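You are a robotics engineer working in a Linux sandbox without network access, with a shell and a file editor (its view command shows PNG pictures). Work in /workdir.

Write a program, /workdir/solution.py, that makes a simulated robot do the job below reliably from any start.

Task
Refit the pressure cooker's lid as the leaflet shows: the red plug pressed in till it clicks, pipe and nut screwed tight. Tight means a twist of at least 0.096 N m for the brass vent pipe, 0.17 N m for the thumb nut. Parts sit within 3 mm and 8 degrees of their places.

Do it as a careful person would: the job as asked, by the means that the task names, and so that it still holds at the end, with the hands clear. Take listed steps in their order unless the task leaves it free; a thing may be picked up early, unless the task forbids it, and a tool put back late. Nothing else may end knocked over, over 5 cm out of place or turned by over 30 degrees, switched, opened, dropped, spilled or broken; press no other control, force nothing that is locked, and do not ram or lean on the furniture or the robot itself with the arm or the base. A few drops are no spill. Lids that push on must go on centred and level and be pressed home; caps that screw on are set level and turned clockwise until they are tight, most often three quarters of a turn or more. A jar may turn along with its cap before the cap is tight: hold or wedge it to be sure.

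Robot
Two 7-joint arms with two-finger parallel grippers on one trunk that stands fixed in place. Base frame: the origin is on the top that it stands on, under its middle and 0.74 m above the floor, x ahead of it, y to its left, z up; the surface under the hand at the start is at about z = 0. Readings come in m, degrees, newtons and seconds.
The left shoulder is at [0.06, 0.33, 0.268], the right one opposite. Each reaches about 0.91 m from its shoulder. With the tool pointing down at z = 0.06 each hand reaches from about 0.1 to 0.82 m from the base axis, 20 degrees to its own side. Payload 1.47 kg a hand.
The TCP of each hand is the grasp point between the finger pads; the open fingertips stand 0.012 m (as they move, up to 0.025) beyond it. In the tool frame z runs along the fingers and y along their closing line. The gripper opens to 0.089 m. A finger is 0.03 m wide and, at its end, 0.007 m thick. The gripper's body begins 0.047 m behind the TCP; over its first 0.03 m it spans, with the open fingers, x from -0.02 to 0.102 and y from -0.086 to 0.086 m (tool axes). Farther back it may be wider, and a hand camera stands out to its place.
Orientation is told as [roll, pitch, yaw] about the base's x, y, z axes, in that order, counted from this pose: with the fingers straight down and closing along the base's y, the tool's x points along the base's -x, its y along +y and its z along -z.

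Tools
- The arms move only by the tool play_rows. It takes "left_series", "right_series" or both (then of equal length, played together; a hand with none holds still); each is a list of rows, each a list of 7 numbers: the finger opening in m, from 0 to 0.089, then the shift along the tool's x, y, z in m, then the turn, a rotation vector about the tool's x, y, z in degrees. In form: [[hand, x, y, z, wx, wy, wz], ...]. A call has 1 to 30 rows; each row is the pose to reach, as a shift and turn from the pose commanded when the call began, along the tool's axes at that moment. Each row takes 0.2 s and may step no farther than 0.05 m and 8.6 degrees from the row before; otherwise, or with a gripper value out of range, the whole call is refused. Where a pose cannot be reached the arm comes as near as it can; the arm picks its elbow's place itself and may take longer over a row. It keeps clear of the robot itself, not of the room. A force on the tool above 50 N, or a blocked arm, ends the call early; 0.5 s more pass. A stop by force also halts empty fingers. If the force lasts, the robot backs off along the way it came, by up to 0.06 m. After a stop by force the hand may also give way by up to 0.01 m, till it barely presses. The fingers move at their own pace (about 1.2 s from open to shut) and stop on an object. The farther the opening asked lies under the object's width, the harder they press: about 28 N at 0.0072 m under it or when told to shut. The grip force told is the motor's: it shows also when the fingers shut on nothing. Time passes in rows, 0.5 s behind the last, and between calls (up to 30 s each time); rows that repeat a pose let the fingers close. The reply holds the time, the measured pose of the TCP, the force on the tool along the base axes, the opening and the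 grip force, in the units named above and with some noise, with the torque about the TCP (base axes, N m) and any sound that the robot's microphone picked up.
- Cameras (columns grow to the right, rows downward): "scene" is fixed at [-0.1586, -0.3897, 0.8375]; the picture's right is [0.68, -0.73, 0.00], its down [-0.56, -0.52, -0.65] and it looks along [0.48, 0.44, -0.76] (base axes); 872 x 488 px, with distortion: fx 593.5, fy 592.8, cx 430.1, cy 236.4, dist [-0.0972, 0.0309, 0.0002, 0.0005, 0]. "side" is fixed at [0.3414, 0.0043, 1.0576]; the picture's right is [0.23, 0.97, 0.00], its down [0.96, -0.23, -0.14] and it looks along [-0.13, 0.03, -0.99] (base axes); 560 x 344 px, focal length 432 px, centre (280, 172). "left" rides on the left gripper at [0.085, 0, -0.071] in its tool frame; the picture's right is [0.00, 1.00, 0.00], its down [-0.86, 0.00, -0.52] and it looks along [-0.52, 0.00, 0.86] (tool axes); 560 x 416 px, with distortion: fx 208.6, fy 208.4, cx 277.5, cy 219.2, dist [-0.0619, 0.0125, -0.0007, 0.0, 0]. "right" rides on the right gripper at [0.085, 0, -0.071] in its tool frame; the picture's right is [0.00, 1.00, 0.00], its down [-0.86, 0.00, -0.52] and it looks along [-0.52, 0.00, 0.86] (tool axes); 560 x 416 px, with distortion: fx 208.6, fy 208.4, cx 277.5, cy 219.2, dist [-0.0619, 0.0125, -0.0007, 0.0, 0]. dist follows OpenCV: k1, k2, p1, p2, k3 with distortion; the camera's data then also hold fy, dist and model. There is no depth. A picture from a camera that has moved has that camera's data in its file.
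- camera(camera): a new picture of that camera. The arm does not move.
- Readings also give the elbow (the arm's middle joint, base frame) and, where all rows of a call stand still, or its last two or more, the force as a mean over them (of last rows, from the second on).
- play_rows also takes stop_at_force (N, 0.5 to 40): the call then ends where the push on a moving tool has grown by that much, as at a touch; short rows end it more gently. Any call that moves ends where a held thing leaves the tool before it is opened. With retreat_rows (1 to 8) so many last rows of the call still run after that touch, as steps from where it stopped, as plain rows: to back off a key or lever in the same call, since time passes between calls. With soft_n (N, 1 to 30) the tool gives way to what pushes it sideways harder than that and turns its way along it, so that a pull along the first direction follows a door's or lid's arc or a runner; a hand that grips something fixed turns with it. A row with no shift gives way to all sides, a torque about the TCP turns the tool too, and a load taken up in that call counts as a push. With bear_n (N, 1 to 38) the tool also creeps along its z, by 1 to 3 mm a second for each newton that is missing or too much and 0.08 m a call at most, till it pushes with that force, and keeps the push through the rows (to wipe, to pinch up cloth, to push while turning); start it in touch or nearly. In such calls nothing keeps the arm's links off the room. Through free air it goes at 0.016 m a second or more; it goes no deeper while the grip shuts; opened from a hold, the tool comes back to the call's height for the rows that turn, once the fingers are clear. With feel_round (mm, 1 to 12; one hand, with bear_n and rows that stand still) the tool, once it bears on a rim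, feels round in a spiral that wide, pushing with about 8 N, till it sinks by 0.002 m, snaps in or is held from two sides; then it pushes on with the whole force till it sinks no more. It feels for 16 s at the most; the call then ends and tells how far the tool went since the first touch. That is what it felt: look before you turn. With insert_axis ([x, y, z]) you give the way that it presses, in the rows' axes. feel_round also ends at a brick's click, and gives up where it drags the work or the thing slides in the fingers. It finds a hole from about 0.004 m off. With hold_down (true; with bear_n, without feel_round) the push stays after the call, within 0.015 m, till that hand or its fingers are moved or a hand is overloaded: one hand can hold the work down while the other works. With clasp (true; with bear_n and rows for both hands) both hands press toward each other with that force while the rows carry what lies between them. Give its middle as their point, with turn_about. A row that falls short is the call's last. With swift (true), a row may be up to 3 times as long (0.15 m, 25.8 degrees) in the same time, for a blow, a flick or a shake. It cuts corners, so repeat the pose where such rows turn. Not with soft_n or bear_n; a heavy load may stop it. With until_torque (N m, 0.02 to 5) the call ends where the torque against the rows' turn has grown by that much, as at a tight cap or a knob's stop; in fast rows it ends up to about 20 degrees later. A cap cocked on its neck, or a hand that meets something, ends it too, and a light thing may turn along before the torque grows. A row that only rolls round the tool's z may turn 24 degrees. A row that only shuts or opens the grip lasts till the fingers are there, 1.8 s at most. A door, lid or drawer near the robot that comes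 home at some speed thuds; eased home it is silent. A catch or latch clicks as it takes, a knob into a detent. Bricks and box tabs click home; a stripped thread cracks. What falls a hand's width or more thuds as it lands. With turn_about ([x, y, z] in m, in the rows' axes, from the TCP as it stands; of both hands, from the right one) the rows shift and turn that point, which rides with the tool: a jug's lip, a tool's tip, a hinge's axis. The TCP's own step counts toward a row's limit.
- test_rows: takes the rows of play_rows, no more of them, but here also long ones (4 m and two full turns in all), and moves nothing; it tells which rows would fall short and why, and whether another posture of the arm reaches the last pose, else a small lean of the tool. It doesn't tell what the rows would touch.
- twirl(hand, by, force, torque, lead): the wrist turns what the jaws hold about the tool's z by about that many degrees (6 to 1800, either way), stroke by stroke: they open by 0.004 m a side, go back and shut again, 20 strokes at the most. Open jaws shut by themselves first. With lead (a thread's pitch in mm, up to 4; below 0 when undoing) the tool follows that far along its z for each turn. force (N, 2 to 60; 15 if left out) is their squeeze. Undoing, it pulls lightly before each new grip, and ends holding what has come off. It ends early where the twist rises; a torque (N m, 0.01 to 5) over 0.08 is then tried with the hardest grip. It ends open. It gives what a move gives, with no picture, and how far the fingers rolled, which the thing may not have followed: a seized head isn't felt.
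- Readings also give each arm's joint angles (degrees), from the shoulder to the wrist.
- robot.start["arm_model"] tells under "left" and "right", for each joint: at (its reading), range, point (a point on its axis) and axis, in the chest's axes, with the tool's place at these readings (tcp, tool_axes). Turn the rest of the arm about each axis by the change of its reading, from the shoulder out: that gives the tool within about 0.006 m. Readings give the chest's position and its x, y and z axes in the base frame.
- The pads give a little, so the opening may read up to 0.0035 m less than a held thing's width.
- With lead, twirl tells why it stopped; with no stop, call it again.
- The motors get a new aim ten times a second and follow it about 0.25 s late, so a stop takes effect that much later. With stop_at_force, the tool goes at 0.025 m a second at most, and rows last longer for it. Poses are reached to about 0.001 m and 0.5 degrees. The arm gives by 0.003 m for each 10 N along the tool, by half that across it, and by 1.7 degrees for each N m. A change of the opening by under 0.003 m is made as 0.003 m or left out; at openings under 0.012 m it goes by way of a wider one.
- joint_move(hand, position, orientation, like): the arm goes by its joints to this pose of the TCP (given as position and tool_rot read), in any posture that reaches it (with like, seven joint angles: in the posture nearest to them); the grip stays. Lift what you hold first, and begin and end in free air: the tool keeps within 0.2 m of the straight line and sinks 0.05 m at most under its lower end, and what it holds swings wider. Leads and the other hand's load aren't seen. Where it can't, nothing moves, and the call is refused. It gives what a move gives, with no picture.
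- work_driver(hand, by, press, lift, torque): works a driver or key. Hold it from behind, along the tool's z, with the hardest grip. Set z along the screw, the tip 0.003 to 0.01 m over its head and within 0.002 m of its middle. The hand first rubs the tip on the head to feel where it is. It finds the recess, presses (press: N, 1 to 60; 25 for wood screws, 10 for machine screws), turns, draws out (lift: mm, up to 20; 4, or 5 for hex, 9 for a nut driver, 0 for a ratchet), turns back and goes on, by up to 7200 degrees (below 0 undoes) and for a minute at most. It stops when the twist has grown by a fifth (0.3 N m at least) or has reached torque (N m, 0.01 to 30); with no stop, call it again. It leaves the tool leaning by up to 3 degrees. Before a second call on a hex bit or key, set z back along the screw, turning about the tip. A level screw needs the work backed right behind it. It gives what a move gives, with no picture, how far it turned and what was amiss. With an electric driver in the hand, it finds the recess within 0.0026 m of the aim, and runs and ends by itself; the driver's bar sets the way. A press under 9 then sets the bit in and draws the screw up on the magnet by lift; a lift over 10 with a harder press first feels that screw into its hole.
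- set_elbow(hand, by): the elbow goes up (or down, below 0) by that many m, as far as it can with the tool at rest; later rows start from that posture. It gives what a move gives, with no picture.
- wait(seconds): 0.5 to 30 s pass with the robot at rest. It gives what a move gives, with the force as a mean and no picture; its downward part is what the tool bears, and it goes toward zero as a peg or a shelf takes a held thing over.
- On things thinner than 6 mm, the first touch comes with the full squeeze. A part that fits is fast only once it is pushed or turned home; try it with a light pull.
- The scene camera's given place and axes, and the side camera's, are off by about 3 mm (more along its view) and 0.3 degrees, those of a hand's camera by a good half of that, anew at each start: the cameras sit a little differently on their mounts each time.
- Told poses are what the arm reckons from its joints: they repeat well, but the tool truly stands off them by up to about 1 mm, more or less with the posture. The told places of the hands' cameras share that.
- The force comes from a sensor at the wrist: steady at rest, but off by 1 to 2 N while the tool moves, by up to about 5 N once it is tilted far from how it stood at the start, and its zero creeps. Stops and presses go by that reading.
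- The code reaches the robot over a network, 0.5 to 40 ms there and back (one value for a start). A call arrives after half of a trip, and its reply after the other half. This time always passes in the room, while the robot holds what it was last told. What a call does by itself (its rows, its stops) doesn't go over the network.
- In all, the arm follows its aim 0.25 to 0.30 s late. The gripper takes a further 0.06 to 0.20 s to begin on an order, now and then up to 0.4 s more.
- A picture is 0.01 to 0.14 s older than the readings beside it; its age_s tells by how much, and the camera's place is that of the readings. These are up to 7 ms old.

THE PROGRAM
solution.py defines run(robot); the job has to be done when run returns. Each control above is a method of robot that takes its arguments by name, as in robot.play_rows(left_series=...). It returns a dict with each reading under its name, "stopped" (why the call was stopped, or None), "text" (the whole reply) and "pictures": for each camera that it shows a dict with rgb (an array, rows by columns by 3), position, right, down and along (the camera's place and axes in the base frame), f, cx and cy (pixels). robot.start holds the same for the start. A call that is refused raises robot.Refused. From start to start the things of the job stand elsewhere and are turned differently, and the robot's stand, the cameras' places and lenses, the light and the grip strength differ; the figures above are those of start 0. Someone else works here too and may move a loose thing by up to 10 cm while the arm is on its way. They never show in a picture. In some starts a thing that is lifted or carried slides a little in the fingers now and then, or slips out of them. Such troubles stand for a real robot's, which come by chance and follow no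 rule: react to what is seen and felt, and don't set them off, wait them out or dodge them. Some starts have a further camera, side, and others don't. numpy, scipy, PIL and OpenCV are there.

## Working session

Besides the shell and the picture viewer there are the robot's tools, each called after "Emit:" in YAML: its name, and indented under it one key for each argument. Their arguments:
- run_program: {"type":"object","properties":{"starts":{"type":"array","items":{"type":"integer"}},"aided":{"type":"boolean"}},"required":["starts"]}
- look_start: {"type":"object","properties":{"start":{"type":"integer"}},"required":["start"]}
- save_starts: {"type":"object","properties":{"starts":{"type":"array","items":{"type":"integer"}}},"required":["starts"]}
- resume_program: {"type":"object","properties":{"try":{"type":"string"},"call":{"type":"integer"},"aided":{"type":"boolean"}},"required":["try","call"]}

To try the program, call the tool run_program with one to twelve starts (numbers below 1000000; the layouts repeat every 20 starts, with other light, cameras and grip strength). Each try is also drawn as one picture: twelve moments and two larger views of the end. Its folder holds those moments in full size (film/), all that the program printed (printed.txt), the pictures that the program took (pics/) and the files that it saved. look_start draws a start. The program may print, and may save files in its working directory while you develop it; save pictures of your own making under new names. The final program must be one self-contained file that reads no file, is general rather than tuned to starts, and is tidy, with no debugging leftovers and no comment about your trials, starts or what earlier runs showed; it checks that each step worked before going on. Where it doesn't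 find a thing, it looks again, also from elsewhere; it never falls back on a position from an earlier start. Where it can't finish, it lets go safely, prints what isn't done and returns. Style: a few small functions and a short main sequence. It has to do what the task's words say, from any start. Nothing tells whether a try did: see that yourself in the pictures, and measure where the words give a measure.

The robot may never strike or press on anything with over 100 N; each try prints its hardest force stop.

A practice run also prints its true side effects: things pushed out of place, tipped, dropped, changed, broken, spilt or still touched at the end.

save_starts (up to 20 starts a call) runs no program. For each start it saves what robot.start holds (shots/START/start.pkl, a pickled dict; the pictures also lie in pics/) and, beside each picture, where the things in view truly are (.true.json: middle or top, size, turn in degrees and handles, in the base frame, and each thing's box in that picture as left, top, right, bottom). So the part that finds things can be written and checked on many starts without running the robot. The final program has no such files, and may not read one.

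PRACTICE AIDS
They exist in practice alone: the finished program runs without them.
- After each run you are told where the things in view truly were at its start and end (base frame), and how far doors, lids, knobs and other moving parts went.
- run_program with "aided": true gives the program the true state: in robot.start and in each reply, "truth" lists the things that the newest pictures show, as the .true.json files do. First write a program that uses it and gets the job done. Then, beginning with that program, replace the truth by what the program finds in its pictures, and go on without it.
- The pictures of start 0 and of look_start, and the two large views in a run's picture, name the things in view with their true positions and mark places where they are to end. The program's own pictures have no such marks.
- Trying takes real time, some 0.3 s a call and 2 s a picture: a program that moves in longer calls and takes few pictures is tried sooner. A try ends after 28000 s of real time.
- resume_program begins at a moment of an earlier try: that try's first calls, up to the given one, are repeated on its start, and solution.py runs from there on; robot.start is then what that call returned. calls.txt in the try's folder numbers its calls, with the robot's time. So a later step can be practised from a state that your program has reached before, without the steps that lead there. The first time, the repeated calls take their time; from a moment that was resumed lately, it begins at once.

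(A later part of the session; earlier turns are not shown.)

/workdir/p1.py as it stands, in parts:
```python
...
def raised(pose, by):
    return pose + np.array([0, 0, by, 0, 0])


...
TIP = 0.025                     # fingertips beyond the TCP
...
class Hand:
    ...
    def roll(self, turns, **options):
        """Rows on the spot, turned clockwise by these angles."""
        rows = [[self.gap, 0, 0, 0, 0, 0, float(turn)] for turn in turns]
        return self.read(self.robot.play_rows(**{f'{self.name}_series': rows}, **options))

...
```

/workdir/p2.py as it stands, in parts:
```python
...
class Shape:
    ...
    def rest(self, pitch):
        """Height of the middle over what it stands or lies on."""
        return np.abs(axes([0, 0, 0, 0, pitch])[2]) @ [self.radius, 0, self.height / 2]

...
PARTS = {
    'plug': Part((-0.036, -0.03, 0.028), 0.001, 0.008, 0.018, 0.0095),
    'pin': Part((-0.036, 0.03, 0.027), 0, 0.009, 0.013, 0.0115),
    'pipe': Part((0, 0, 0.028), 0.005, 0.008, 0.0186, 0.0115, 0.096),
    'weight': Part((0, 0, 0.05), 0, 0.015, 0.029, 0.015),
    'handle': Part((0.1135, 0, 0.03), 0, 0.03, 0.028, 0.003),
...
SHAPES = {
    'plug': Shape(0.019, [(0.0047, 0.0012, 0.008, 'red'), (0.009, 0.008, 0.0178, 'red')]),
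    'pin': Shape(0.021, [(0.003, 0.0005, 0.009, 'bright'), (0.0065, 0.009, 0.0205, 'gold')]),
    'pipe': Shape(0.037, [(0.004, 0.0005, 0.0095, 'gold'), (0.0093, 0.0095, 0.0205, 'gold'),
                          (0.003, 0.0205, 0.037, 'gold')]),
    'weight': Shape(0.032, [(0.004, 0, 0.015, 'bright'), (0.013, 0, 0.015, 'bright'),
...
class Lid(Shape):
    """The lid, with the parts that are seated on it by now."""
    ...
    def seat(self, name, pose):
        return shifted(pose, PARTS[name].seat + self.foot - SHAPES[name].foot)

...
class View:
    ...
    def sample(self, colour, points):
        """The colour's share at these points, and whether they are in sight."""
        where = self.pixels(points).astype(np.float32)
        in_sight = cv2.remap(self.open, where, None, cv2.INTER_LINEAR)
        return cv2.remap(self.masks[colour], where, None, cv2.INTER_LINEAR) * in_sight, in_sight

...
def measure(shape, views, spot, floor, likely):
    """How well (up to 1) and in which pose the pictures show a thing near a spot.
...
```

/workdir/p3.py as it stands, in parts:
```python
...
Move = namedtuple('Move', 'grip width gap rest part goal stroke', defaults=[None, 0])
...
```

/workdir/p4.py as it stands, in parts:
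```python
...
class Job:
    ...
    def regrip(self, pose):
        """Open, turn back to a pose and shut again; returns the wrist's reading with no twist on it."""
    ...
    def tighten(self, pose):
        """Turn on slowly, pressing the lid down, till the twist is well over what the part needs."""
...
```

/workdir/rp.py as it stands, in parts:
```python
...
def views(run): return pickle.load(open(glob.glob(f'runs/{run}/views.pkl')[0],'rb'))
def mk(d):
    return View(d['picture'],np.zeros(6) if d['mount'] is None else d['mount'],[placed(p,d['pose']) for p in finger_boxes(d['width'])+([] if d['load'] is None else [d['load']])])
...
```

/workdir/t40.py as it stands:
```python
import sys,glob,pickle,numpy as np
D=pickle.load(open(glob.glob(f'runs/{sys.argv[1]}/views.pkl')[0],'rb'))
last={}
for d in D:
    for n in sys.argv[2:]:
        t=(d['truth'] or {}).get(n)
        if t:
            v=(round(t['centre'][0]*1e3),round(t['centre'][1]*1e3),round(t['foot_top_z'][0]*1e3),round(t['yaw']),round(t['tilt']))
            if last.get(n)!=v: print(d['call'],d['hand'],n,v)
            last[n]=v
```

View /workdir/v/a.png

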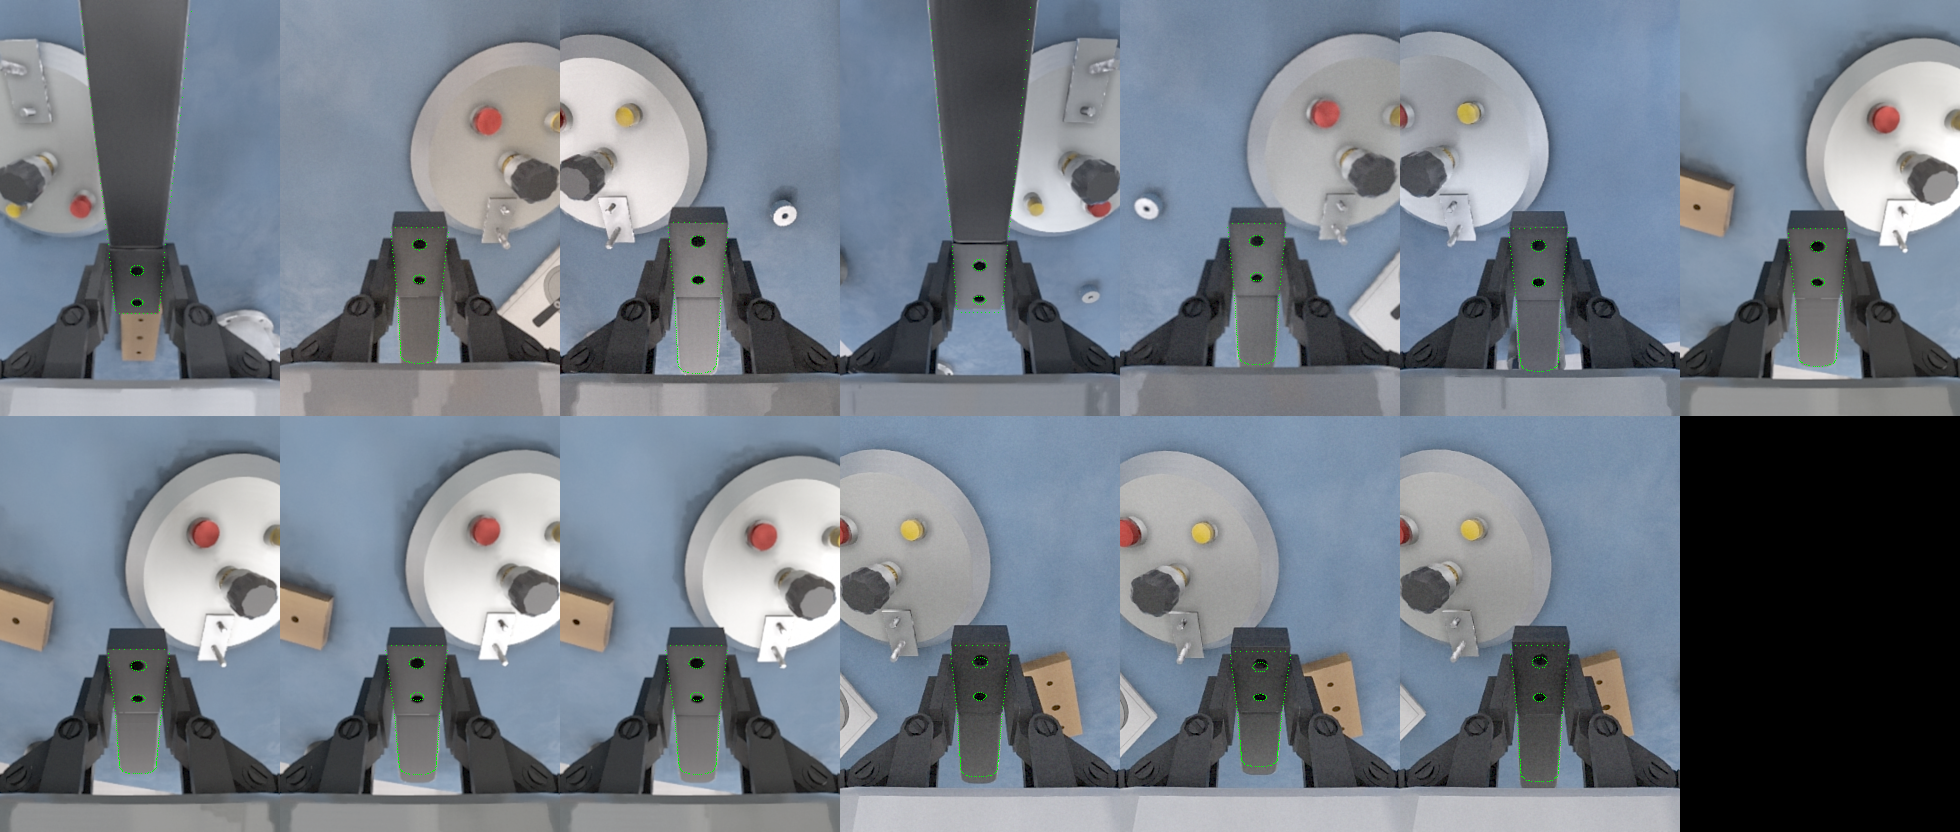

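```bash
cd /workdir && for s in 4 5 16 11 19; do echo "== s$s"; python3 t40.py 030_start$s lid | awk '{printf "%s:%s ", $1, $7}'; echo; grep "until_torque\|'bear_n': 1[048]}\|tighten" runs/030_start$s/log.txt | awk '{ if ($0 ~ /until_torque/ && $0 !~ / r [0-9]/) {last=$0; n++; next} if (last!="") print n, last; last=""; n=0; print }' | cut -c1-175; done
```

```text
== s4
8:-145, 109:-145, 145:-145, 310:-161, 336:-161, 359:-161, 376:-161, 476:-161, 491:-161, 
7 c283 t453      {'bear_n': 4, 'until_torque': 0.09} [ 395.8 -109.8   66.8] 123.2 F [0.6, 1.4, 3.7] Mz 0.02 gap 0.0185 
c289 t467      {'bear_n': 4, 'until_torque': 0.09} [ 395.  -110.1   66.6] 126.1 F [0.5, 0.3, 1.2] Mz -0.09 gap 0.0189 r 30: the torque grew by the amount aske
c296 t475      {'bear_n': 10} [ 395.3 -109.9   67.6] -61.0 F [-2.8, -0.9, 9.8] Mz 0.13 gap 0.0189 
c296 t475 tighten [395.3 -110.6 67.3 303.3 0] -> True 
12 c578 t986      {'bear_n': 4, 'until_torque': 0.09} [ 322.4 -127.6   76.1] 127.3 F [-0.2, 2.9, 5.1] Mz 0.04 gap 0.0248 
c585 t996      {'bear_n': 4, 'until_torque': 0.09} [ 321.6 -129.7   77.3] -78.9 F [-0.7, -1.1, 1.9] Mz -0.08 gap 0.0244 r 6: the torque grew by the amount asked
c592 t1003      {'bear_n': 10} [ 322.1 -128.5   76.8] -56.9 F [-2.9, -0.6, 9.5] Mz 0.24 gap 0.0248 
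c592 t1003 tighten [321.3 -129.4 76.8 307.2 0] -> True 
== s5
8:83, 104:83, 138:82, 305:69, 357:68, 377:70, 
7 c276 t470      {'bear_n': 4, 'until_torque': 0.09} [340.   81.3  66.6] 48.2 F [-2.8, 1.9, 4.3] Mz 0.03 gap 0.0188 
c283 t487      {'bear_n': 4, 'until_torque': 0.09} [340.1  80.3  67.3] 51.5 F [-0.7, -0.3, 1.2] Mz -0.11 gap 0.0188 r 30: the torque grew by the amount aske
c290 t496      {'bear_n': 10} [340.   80.   68.1] -136.2 F [-4.2, 2.5, 10.6] Mz 0.12 gap 0.0188 
c291 t498      {'bear_n': 10} [340.1  79.9  68.1] -140.4 F [-3.4, 0.7, 9.6] Mz 0.13 gap 0.0188 
c291 t498 tighten [340.0 80.9 67.3 228.3 0] -> True 
11 c519 t904      {'bear_n': 4, 'until_torque': 0.09} [352.4 154.7  76.1] 148.9 F [0.6, -0.1, 3.6] Mz 0.01 gap 0.0244 
c526 t919      {'bear_n': 4, 'until_torque': 0.09} [352.  154.9  76. ] 159.5 F [-0.5, -0.2, 2.2] Mz -0.06 gap 0.0244 r 29: the torque grew by the amount aske
c533 t927      {'bear_n': 10} [352.1 156.   76.4] -35.5 F [-1.7, -2.9, 11.2] Mz 0.14 gap 0.0248 
c534 t928      {'bear_n': 10} [352.2 156.3  76.2] -40.0 F [-0.8, -1.9, 8.8] Mz 0.19 gap 0.0248 
c535 t930      {'bear_n': 10} [352.2 156.2  75.3] -44.2 F [-1.4, -3.0, 9.2] Mz 0.15 gap 0.0248 
c536 t931      {'bear_n': 10} [352.4 156.1  74.9] -49.1 F [-1.3, -2.3, 8.4] Mz 0.09 gap 0.0248 
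c537 t932      {'bear_n': 10} [352.5 156.1  74.4] -53.8 F [-0.2, -0.6, 8.7] Mz 0.04 gap 0.0244 
c537 t932 tighten [351.7 155.1 76.8 329.1 0] -> False 
c544 t940      {'bear_n': 4, 'until_torque': 0.09} [352.  155.   76.3] -31.7 F [0.4, 0.5, 0.5] Mz -0.12 gap 0.0244 r 2: the torque grew by the amount asked
c549 t945      {'bear_n': 10} [352.9 156.4  76.2] -34.9 F [0.4, -1.0, 9.2] Mz 0.26 gap 0.0244 
c549 t945 tighten [351.7 155.1 76.8 329.1 0] -> True 
== s16
8:-101, 103:-102, 263:-112, 321:-112, 
7 c238 t400      {'bear_n': 4, 'until_torque': 0.09} [269.1 -18.7  67.1] 30.3 F [-2.3, 2.4, 5.8] Mz 0.03 gap 0.0188 
c243 t415      {'bear_n': 4, 'until_torque': 0.09} [268.9 -18.7  65.7] 36.5 F [-1.6, -0.2, 1.2] Mz -0.1 gap 0.0185 r 30: the torque grew by the amount aske
c249 t422      {'bear_n': 10} [269.9 -19.7  66.9] -153.6 F [-3.3, 1.4, 9.9] Mz 0.13 gap 0.0188 
c249 t422 tighten [269.5 -18.9 67.3 210.7 0] -> True 
11 c405 t686      {'bear_n': 4, 'until_torque': 0.09} [242.8 -85.3  76.3] 142.6 F [-1.2, -0.8, 3.9] Mz 0.0 gap 0.0241 
c412 t702      {'bear_n': 4, 'until_torque': 0.09} [243.3 -85.9  76.3] 146.7 F [0.8, 0.0, 0.3] Mz -0.1 gap 0.0241 r 30: the torque grew by the amount aske
c418 t710      {'bear_n': 10} [243.8 -85.1  76.5] -41.5 F [-1.2, -3.0, 9.9] Mz 0.17 gap 0.0244 
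c419 t711      {'bear_n': 10} [243.7 -84.6  76.3] -45.8 F [-1.9, -0.9, 9.0] Mz 0.26 gap 0.0244 
c419 t711 tighten [243.4 -85.6 76.8 322.8 0] -> True 
== s11
8:-87, 114:-87, 167:-87, 374:-88, 462:-88, 
7 c347 t510      {'bear_n': 4, 'until_torque': 0.09} [321.6  30.8  66.8] 40.6 F [-0.7, 1.3, 3.6] Mz 0.02 gap 0.0188 
c354 t525      {'bear_n': 4, 'until_torque': 0.09} [322.9  29.9  66.7] 41.4 F [-0.1, 1.3, 0.6] Mz -0.11 gap 0.0188 r 30: the torque grew by the amount aske
c359 t531      {'bear_n': 10} [322.7  30.4  67.7] -144.0 F [-3.1, 3.6, 10.7] Mz 0.11 gap 0.0184 
c360 t532      {'bear_n': 10} [322.9  30.3  67.3] -148.2 F [-2.1, 3.3, 10.1] Mz 0.16 gap 0.0188 
c360 t532 tighten [322.5 30.7 67.3 220.7 0] -> True 
11 c543 t835      {'bear_n': 4, 'until_torque': 0.09} [324.9 -39.   76.3] 137.5 F [-1.9, -2.2, 5.6] Mz 0.02 gap 0.024 
c548 t849      {'bear_n': 4, 'until_torque': 0.09} [324.8 -39.2  76. ] 141.9 F [0.0, 0.5, 0.2] Mz -0.1 gap 0.024 r 30: the torque grew by the amount aske
c553 t856      {'bear_n': 10} [325.3 -39.4  77.2] -47.1 F [-4.4, -4.5, 12.8] Mz 0.17 gap 0.0244 
c554 t857      {'bear_n': 10} [325.3 -39.3  77.2] -51.1 F [-3.4, -3.4, 9.9] Mz 0.2 gap 0.0244 
c555 t858      {'bear_n': 10} [325.4 -38.9  76.5] -55.5 F [-2.7, -1.5, 9.5] Mz 0.21 gap 0.0248 
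c555 t858 tighten [325.0 -39.4 76.8 317.5 0] -> True 
== s19
8:172, 106:172, 140:172, 245:170, 304:170, 
7 c216 t370      {'bear_n': 4, 'until_torque': 0.09} [349.2  17.4  67. ] 43.1 F [-1.2, 1.4, 3.7] Mz 0.02 gap 0.0188 
c223 t384      {'bear_n': 4, 'until_torque': 0.09} [349.   17.1  67.3] 56.0 F [0.1, 0.1, 1.0] Mz -0.11 gap 0.0188 r 29: the torque grew by the amount aske
c230 t392      {'bear_n': 10} [350.   17.1  67.6] -141.0 F [-2.9, 3.7, 11.3] Mz 0.11 gap 0.0188 
c231 t394      {'bear_n': 10} [349.9  17.1  67.5] -145.5 F [-2.4, 2.2, 9.0] Mz 0.15 gap 0.0188 
c231 t394 tighten [348.7 17.5 67.3 223.3 0] -> True 
12 c391 t668      {'bear_n': 4, 'until_torque': 0.09} [280.4  28.   76.4] 148.0 F [0.7, -3.3, 5.9] Mz 0.09 gap 0.0241 
c398 t677      {'bear_n': 4, 'until_torque': 0.09} [280.2  28.7  76.4] -35.8 F [0.2, -0.7, 0.8] Mz -0.12 gap 0.0241 r 3: the torque grew by the amount asked
c403 t682      {'bear_n': 10} [280.2  28.8  76.9] -35.7 F [-1.3, -3.6, 10.5] Mz 0.15 gap 0.0241 
c404 t683      {'bear_n': 10} [280.1  28.6  76.5] -40.3 F [-0.8, -2.4, 7.9] Mz 0.22 gap 0.0241 
c404 t683 tighten [280.1 28.7 76.8 328.2 0] -> True 
```

```bash
cd /workdir && grep -v "  test:" runs/030_start4/log.txt | awk '{c=substr($1,2)+0} c>=240 && c<=300' | cut -c1-200; grep -v "  test:" runs/030_start4/log.txt | awk '{c=substr($1,2)+0} c>=476 && c<=600' | cut -c1-200; cat x2.py | head -40
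```

```text
c242 t353 sight_lid R View -> True [396.9 -109.8 13.2 -144.8 0] <lid 396 -110 f0 y-145 t0> agree 0.80
c242 t353 aim -> [395.3 -110.6 69.7 303.2 0] <pipe 396 -112 f109 y22 t1>[395.7 -110.9 126.2 393.3 0] off [1.1 1.1]
c247 t359      {'stop_at_force': 3} [ 395.3 -110.6   68.7] -56.7 F [0.2, -0.1, 1.2] Mz 0.0 gap 0.0189 r 3: the force on the tool changed by as
c248 t362      {'bear_n': 6} [ 395.3 -110.6   68.7] -56.7 F [-1.6, -1.3, 5.7] Mz 0.0 gap 0.0189 
c248 t362 insert [395.3 -110.6 69.7 303.2 0] -> True [395.3 -110.6 68.7 303.3 0]
c249 t369      {'bear_n': 4, 'until_torque': 0.09} [ 395.5 -110.9   68.1] 123.3 F [-0.2, -0.4, 3.9] Mz 0.02 gap 0.0189 
c256 t383      {'bear_n': 4, 'until_torque': 0.09} [ 395.  -110.4   66.1] 123.2 F [-0.3, -1.0, 1.6] Mz -0.01 gap 0.0185 
c261 t396      {'bear_n': 4, 'until_torque': 0.09} [ 396.  -111.1   66.2] 123.2 F [0.9, 2.2, 3.5] Mz 0.0 gap 0.0185 
c268 t413      {'bear_n': 4, 'until_torque': 0.09} [ 394.8 -110.7   66.3] 123.3 F [-0.8, -2.2, 4.7] Mz 0.02 gap 0.0185 
c273 t427      {'bear_n': 4, 'until_torque': 0.09} [ 395.8 -110.5   66.9] 122.7 F [1.9, -0.1, 3.3] Mz 0.0 gap 0.0189 
c278 t439      {'bear_n': 4, 'until_torque': 0.09} [ 394.7 -110.5   66.6] 122.9 F [-0.3, -1.2, 3.8] Mz 0.02 gap 0.0185 
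c283 t453      {'bear_n': 4, 'until_torque': 0.09} [ 395.8 -109.8   66.8] 123.2 F [0.6, 1.4, 3.7] Mz 0.02 gap 0.0185 
c289 t467      {'bear_n': 4, 'until_torque': 0.09} [ 395.  -110.1   66.6] 126.1 F [0.5, 0.3, 1.2] Mz -0.09 gap 0.0189 r 30: the torque grew by the amount aske
c296 t475      {'bear_n': 10} [ 395.3 -109.9   67.6] -61.0 F [-2.8, -0.9, 9.8] Mz 0.13 gap 0.0189 
c296 t475 tighten [395.3 -110.6 67.3 303.3 0] -> True 
c476 t748 sight_lid R View -> True [391.7 -107.7 13.2 -160.7 0] <lid 391 -108 f0 y-161 t0> agree 0.77
c476 t748 aim -> [332.7 -128.0 58.3 199.2 0] <handle 287 -61 f101 y-161 t4>[287.8 -60.5 117.7 199.2 0] off [2.1 0. ]
c480 t753      {'stop_at_force': 3} [ 333.  -127.9   88. ] -160.4 F [-0.1, 0.2, 0.9] Mz 0.0 gap 0.0279 r 3: the force on the tool changed by as
c481 t756      {'bear_n': 6} [ 333.2 -128.    88. ] -160.4 F [-0.9, 0.8, 5.2] Mz -0.01 gap 0.0279 
c482 t762      {'bear_n': 7, 'feel_round': 3} [ 329.3 -128.7   59. ] -160.1 F [0.0, 0.4, 1.5] Mz 0.0 gap 0.0279 r 10: it sank and bears again, or is hel
c482 t762 insert [332.7 -128.0 58.3 199.2 0] -> True [329.3 -128.7 59.0 199.9 0]
c484 t765 fit handle -> None 
c486 t765 plan nut False -> (R Move(grip[341.3 -281.1 28.0 195.0 0] w25/39 goal[325.7 -130.8 59.0 111.9 0] 180)) 
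c491 t770 find nut list -> True [340.9 -281.3 7.0 0.0 0] <nut 340 -281 f0 y-132 t0> [0.89]
c501 t781 pick R nut -> Move(grip[341.1 -280.7 28.3 195.3 0] w25/39 goal[325.7 -130.8 59.0 111.9 0] 180) w 0.0248
c505 t787 sight_lid R View -> True [390.0 -107.6 13.2 -160.9 0] <lid 389 -108 f0 y-161 t0> agree 0.61
c505 t787 stud [-0.3  0.5]
c505 t787 aim -> [321.4 -129.3 80.3 307.2 0] <nut 326 -132 f127 y-20 t0>[325.6 -130.2 133.7 111.9 -0] off [2.2 0.7]
c508 t791      {'stop_at_force': 3} [ 321.3 -129.5   80.1] -52.8 F [0.7, 0.1, 1.1] Mz -0.02 gap 0.0248 r 4: the force on the tool changed by as
c509 t794      {'bear_n': 6} [ 321.3 -129.4   80.1] -52.8 F [-0.5, -0.7, 4.1] Mz -0.02 gap 0.0248 
c509 t794 insert [321.4 -129.3 80.3 307.2 0] -> True [321.3 -129.4 80.1 307.2 0]
c510 t803      {'bear_n': 4, 'until_torque': 0.09} [ 320.8 -129.1   79.6] 127.3 F [0.3, -0.4, 1.1] Mz 0.0 gap 0.0248 
c515 t817      {'bear_n': 4, 'until_torque': 0.09} [ 321.9 -129.    76.2] 127.0 F [0.4, 2.8, 3.3] Mz 0.04 gap 0.0248 
c521 t832      {'bear_n': 4, 'until_torque': 0.09} [ 320.9 -130.2   76.2] 126.9 F [-0.6, -1.8, 1.6] Mz -0.01 gap 0.0248 
c526 t847      {'bear_n': 4, 'until_torque': 0.09} [ 321.5 -129.2   76.4] 126.7 F [1.0, 2.8, 2.7] Mz 0.03 gap 0.0248 
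c533 t865      {'bear_n': 4, 'until_torque': 0.09} [ 320.9 -129.5   76.7] 127.0 F [-1.1, -1.0, 3.9] Mz 0.03 gap 0.0248 
c538 t880      {'bear_n': 4, 'until_torque': 0.09} [ 322.1 -129.4   76.1] 126.7 F [2.5, 0.0, 2.9] Mz 0.0 gap 0.0248 
c545 t898      {'bear_n': 4, 'until_torque': 0.09} [ 320.2 -129.7   76.1] 127.1 F [-0.7, -1.6, 4.0] Mz 0.02 gap 0.0248 
c552 t915      {'bear_n': 4, 'until_torque': 0.09} [ 322.3 -128.5   75.9] 127.3 F [-0.2, 2.5, 5.5] Mz 0.03 gap 0.0248 
c557 t932      {'bear_n': 4, 'until_torque': 0.09} [ 321.1 -129.4   76.5] 127.1 F [-2.1, -1.4, 4.0] Mz 0.04 gap 0.0248 
c564 t950      {'bear_n': 4, 'until_torque': 0.09} [ 322.  -129.5   75.6] 127.1 F [2.2, -0.5, 2.9] Mz -0.01 gap 0.0244 
c571 t967      {'bear_n': 4, 'until_torque': 0.09} [ 320.8 -129.3   75.7] 127.2 F [-1.9, -2.3, 4.5] Mz 0.04 gap 0.0244 
c578 t986      {'bear_n': 4, 'until_torque': 0.09} [ 322.4 -127.6   76.1] 127.3 F [-0.2, 2.9, 5.1] Mz 0.04 gap 0.0248 
c585 t996      {'bear_n': 4, 'until_torque': 0.09} [ 321.6 -129.7   77.3] -78.9 F [-0.7, -1.1, 1.9] Mz -0.08 gap 0.0244 r 6: the torque grew by the amount asked
c592 t1003      {'bear_n': 10} [ 322.1 -128.5   76.8] -56.9 F [-2.9, -0.6, 9.5] Mz 0.24 gap 0.0248 
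c592 t1003 tighten [321.3 -129.4 76.8 307.2 0] -> True 
c598 t1011      {'stop_at_force': 2.5} [ 324.  -130.4   84.4] -57.4 F [-0.3, -0.2, 1.1] Mz 0.01 gap 0.0 r 7: the force on the tool changed by as
c598 t1011 touch R nut -> -0.0006 
c599 t1012 fit nut -> None 


def _run(robot):
    robot.start['arm_model'] = {'left': {'point': [[0.06, 0.33, 0]]}, 'right': {'point': [[0.06, -0.33, 0]]}}
    h = Hand(robot, 'left')
    rd = h.read
    def read(r, e=None):
        o = rd(r, e); t = r['text'].split('\n')
        print(h.pose, r['left_joint angles'], [l for l in t if not l.startswith(('left_', 'right_', 'time', 'chest'))]); return o
    h.read = read
    g = carried(np.array([.2589, .3295, .028, 148.8, 0]), np.array([.2422, .3396, .0093, 328.8, 90]), np.array([.2412, .3403, .0093, 328.1, 90]))
    print(g)
    h.settle(shifted(g, [0, 0, 0.04])); print('feel'); h.feel(g, 4); print('settle'); h.settle(g)
    print('up'); h.go(raised(h.pose, 0.01)); h.go(hover(h.pose))
```

```bash
cd /workdir && cat > x3.py <<'E'


def run(robot):
    np.set_printoptions(precision=1, suppress=True)
    robot.start['arm_model'] = {'left': {'point': [[0.06, 0.33, 0]]}, 'right': {'point': [[0.06, -0.33, 0]]}}
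    job = Job.__new__(Job); job.robot = robot
    h = Hand(robot, HAND); h.gap = 0.0
    name = NAME
    job.held = h, name, Move(None, PARTS[name].width, 0, None, None, None, 180)
    def tr(tag):
        T = {t['name']: t for t in robot.camera(camera='scene')['truth']}
        l = T.get('small cooker lid'); p = T.get('brass vent pipe' if name == 'pipe' else 'thumb nut')
        print(tag, 'lid', l and (l['centre'][:2], l['yaw']), 'part', p and (p['yaw'], p['foot_top_z'][0]), 'hand', h.pose[:3] * 1e3, '%.1f' % h.pose[3], h.force, h.moment[2])
    level = PARTS[name].seat[2] + PARTS[name].bite + TIP + 0.0028
    start = np.r_[h.pose[:2], level, h.pose[3], 0]
    tr('start')
    for i in range(16):
        stopped = h.roll(np.arange(STEP, 181, STEP), bear_n=BEAR, until_torque=UNTIL)
        tr('stroke %d %s' % (i, (stopped or '')[:20]))
        if stopped:
            ok = job.tighten(start); tr('tighten %s' % ok)
            if ok: break
        job.regrip(start)
E
(cat p1.py p2.py p3.py p4.py x3.py; echo "HAND, NAME, STEP, BEAR, UNTIL = 'right', 'pipe', 6, 4, 0.09") > solution.py
```

```text
(no output)
```

Emit:
resume_program:
  try: "030_start4"
  call: 248
  aided: true

```text
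start 4: the program ran to its end; ended at 478 s after 64 calls; force stops 0; side effects: cooker pipe is still touched; picture: runs/031_start4/film.png
truly, at the start (base frame, m): small cooker lid middle [0.393, -0.11, 0.03], turned -145.0 degrees; yellow pressure pin middle [0.195, -0.092, 0.011], turned -37.0 degrees; valve weight middle [0.303, 0.317, 0.016], turned -132.0 degrees; black lid handle middle [0.45, -0.399, 0.008], turned 87.0 degrees; red safety plug middle [0.167, -0.034, 0.01], turned -33.0 degrees; brass vent pipe middle [0.218, 0.185, 0.01], turned 112.0 degrees; thumb nut middle [0.34, -0.281, 0.007], turned -132.0 degrees; leaflet middle [0.634, -0.15, 0.133], turned -90.0 degrees; valve board middle [0.28, 0.12, 0.009], turned -90.0 degrees
truly, at the end (base frame, m): small cooker lid middle [0.397, -0.111, 0.03], turned -150.0 degrees; yellow pressure pin middle [0.443, -0.119, 0.038], turned -73.0 degrees; valve weight middle [0.303, 0.317, 0.016], turned -132.0 degrees; black lid handle middle [0.45, -0.399, 0.008], turned 87.0 degrees; red safety plug middle [0.413, -0.067, 0.038], turned -13.0 degrees; brass vent pipe middle [0.397, -0.111, 0.047], turned 26.0 degrees; thumb nut middle [0.34, -0.281, 0.007], turned -132.0 degrees; leaflet middle [0.634, -0.15, 0.133], turned -90.0 degrees; valve board middle [0.28, 0.12, 0.009], turned -90.0 degrees
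start lid ([0.395, -0.111], -145.0) part (22.0, 0.033) hand [ 395.3 -110.4   68.7] 303.3 [-1.6 -1.3  5.7] 0.0
stroke 0  lid ([0.395, -0.111], -145.0) part (-158.0, 0.032) hand [ 395.4 -110.8   68. ] 123.3 [-0.2 -0.5  3.9] 0.02
stroke 1  lid ([0.396, -0.111], -145.0) part (22.0, 0.032) hand [ 395.6 -110.4   66. ] 123.4 [-0.5 -0.2  3.6] 0.01
stroke 2  lid ([0.395, -0.11], -146.0) part (-158.0, 0.031) hand [ 395.5 -110.4   67.1] 122.9 [ 0.2 -1.2  0.9] -0.01
stroke 3  lid ([0.396, -0.111], -147.0) part (21.0, 0.031) hand [ 395.5 -110.3   66.8] 122.9 [1.3 2.1 2.9] 0.0
stroke 4  lid ([0.395, -0.111], -147.0) part (-158.0, 0.03) hand [ 395.3 -111.1   66.9] 123.0 [ 0.5 -0.5  3.9] 0.02
stroke 5  lid ([0.396, -0.111], -148.0) part (21.0, 0.029) hand [ 395.7 -110.3   67. ] 123.1 [-0.3  1.   4.1] 0.03
stroke 6  lid ([0.394, -0.11], -149.0) part (-159.0, 0.029) hand [ 394.8 -110.9   67. ] 123.2 [ 0.1 -1.2  4.1] 0.02
stroke 7 stopped in row 29 (r lid ([0.396, -0.111], -149.0) part (30.0, 0.028) hand [ 395.5 -110.3   67. ] 132.7 [0.3 0.7 1.7] -0.12
tighten True lid ([0.397, -0.111], -150.0) part (26.0, 0.028) hand [ 396.4 -109.6   67.7] 299.2 [-3.5 -1.5 11.9] 0.14
```

```bash
cd /workdir
cat > t42.py <<'E'
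"""are seated parts seen in surveys?"""
from rp import *
for f in sorted(glob.glob('runs/029*/views.pkl')+glob.glob('runs/03*/views.pkl')):
    run=f.split('/')[1]; D=views(run); groups=[]; g=[]
    for i,d in enumerate(D):
        if d['pose'][2]>.2 and d['load'] is None and 'pin' in d['seated']: 
            g.append(i)
            if len(g)==8: groups.append(g); g=[]
        else: g=[]
    for g in groups[:3]:
        V=[mk(D[i]) for i in g]; d=D[g[-1]]; lid=Lid(d['seated']); 
        s,p=measure(lid,V,d['things']['lid'][:2],0,d['things']['lid'][3:])
        out=[]
        for n,c in (('pin','gold'),('weight','black'),('handle','dull')):
            if n in d['seated']:
                seat=lid.seat(n,p); head=raised(seat,.005)[None,None,:3]
                sh,ins=np.sum([v.sample(c,head) for v in V],axis=0).ravel()
                sc,q=measure(SHAPES[n],V,seat[:2],seat[2]-SHAPES[n].rest(0),seat[3:])
                out.append('%s %.2f/%.0f m%.2f %s'%(n,sh/ins,ins,sc,'' if q is None else 'd%.0f p%d'%(np.linalg.norm(q[:2]-seat[:2])*1e3,q[4])))
        print(run,d['call'],'lid %.2f'%s,' | '.join(out),flush=True)
E
time python3 t42.py
```

```text
029_start11 472 lid 0.83 pin 0.87/6 m0.68 d1 p0 | weight 0.98/6 m0.66 d1 p0
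029_start13 323 lid 0.85 pin 1.00/6 m0.78 d0 p0 | weight 0.97/5 m0.63 d1 p0
029_start13 360 lid 0.86 pin 1.00/6 m0.78 d0 p0 | weight 0.99/5 m0.62 d1 p0
029_start13 398 lid 0.86 pin 1.00/6 m0.77 d0 p0 | weight 0.96/5 m0.63 d0 p0
029_start2 188 lid 0.74 pin 1.00/7 m0.67 d3 p0
029_start7 218 lid 0.63 pin 1.00/7 m0.66 d3 p0
030_start11 233 lid 0.84 pin 1.00/7 m0.73 d0 p0
030_start13 197 lid 0.86 pin 1.00/6 m0.78 d0 p0
030_start13 339 lid 0.84 pin 0.00/6 m0.41 d18 p90
030_start13 541 lid 0.81 pin 0.00/5 m0.34 d18 p90 | weight 0.99/5 m0.66 d1 p0
030_start14 508 lid 0.78 pin 0.67/6 m0.66 d0 p0 | weight 0.94/5 m0.64 d0 p0
030_start15 663 lid 0.84 pin 1.00/6 m0.81 d1 p0 | weight 1.00/5 m0.63 d0 p0
030_start15 983 lid 0.85 pin 1.00/6 m0.80 d0 p0 | weight 1.00/5 m0.64 d0 p0
030_start15 1305 lid 0.85 pin 1.00/6 m0.81 d0 p0 | weight 1.00/5 m0.64 d0 p0
030_start18 442 lid 0.79 pin 0.99/6 m0.80 d1 p0
030_start18 605 lid 0.78 pin 0.67/6 m0.79 d0 p0 | weight 1.00/7 m0.68 d1 p0
030_start4 400 lid 0.78 pin 1.00/6 m0.80 d0 p0 | weight 1.00/6 m0.58 d1 p0
030_start4 445 lid 0.79 pin 1.00/6 m0.83 d0 p0 | weight 1.00/6 m0.59 d1 p0
030_start5 206 lid 0.78 pin 1.00/5 m0.78 d1 p0
030_start5 401 lid 0.80 pin 1.00/6 m0.81 d0 p0 | weight 0.98/6 m0.71 d1 p0
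real	1m24.682s
user	1m23.304s
sys	0m0.986s
```

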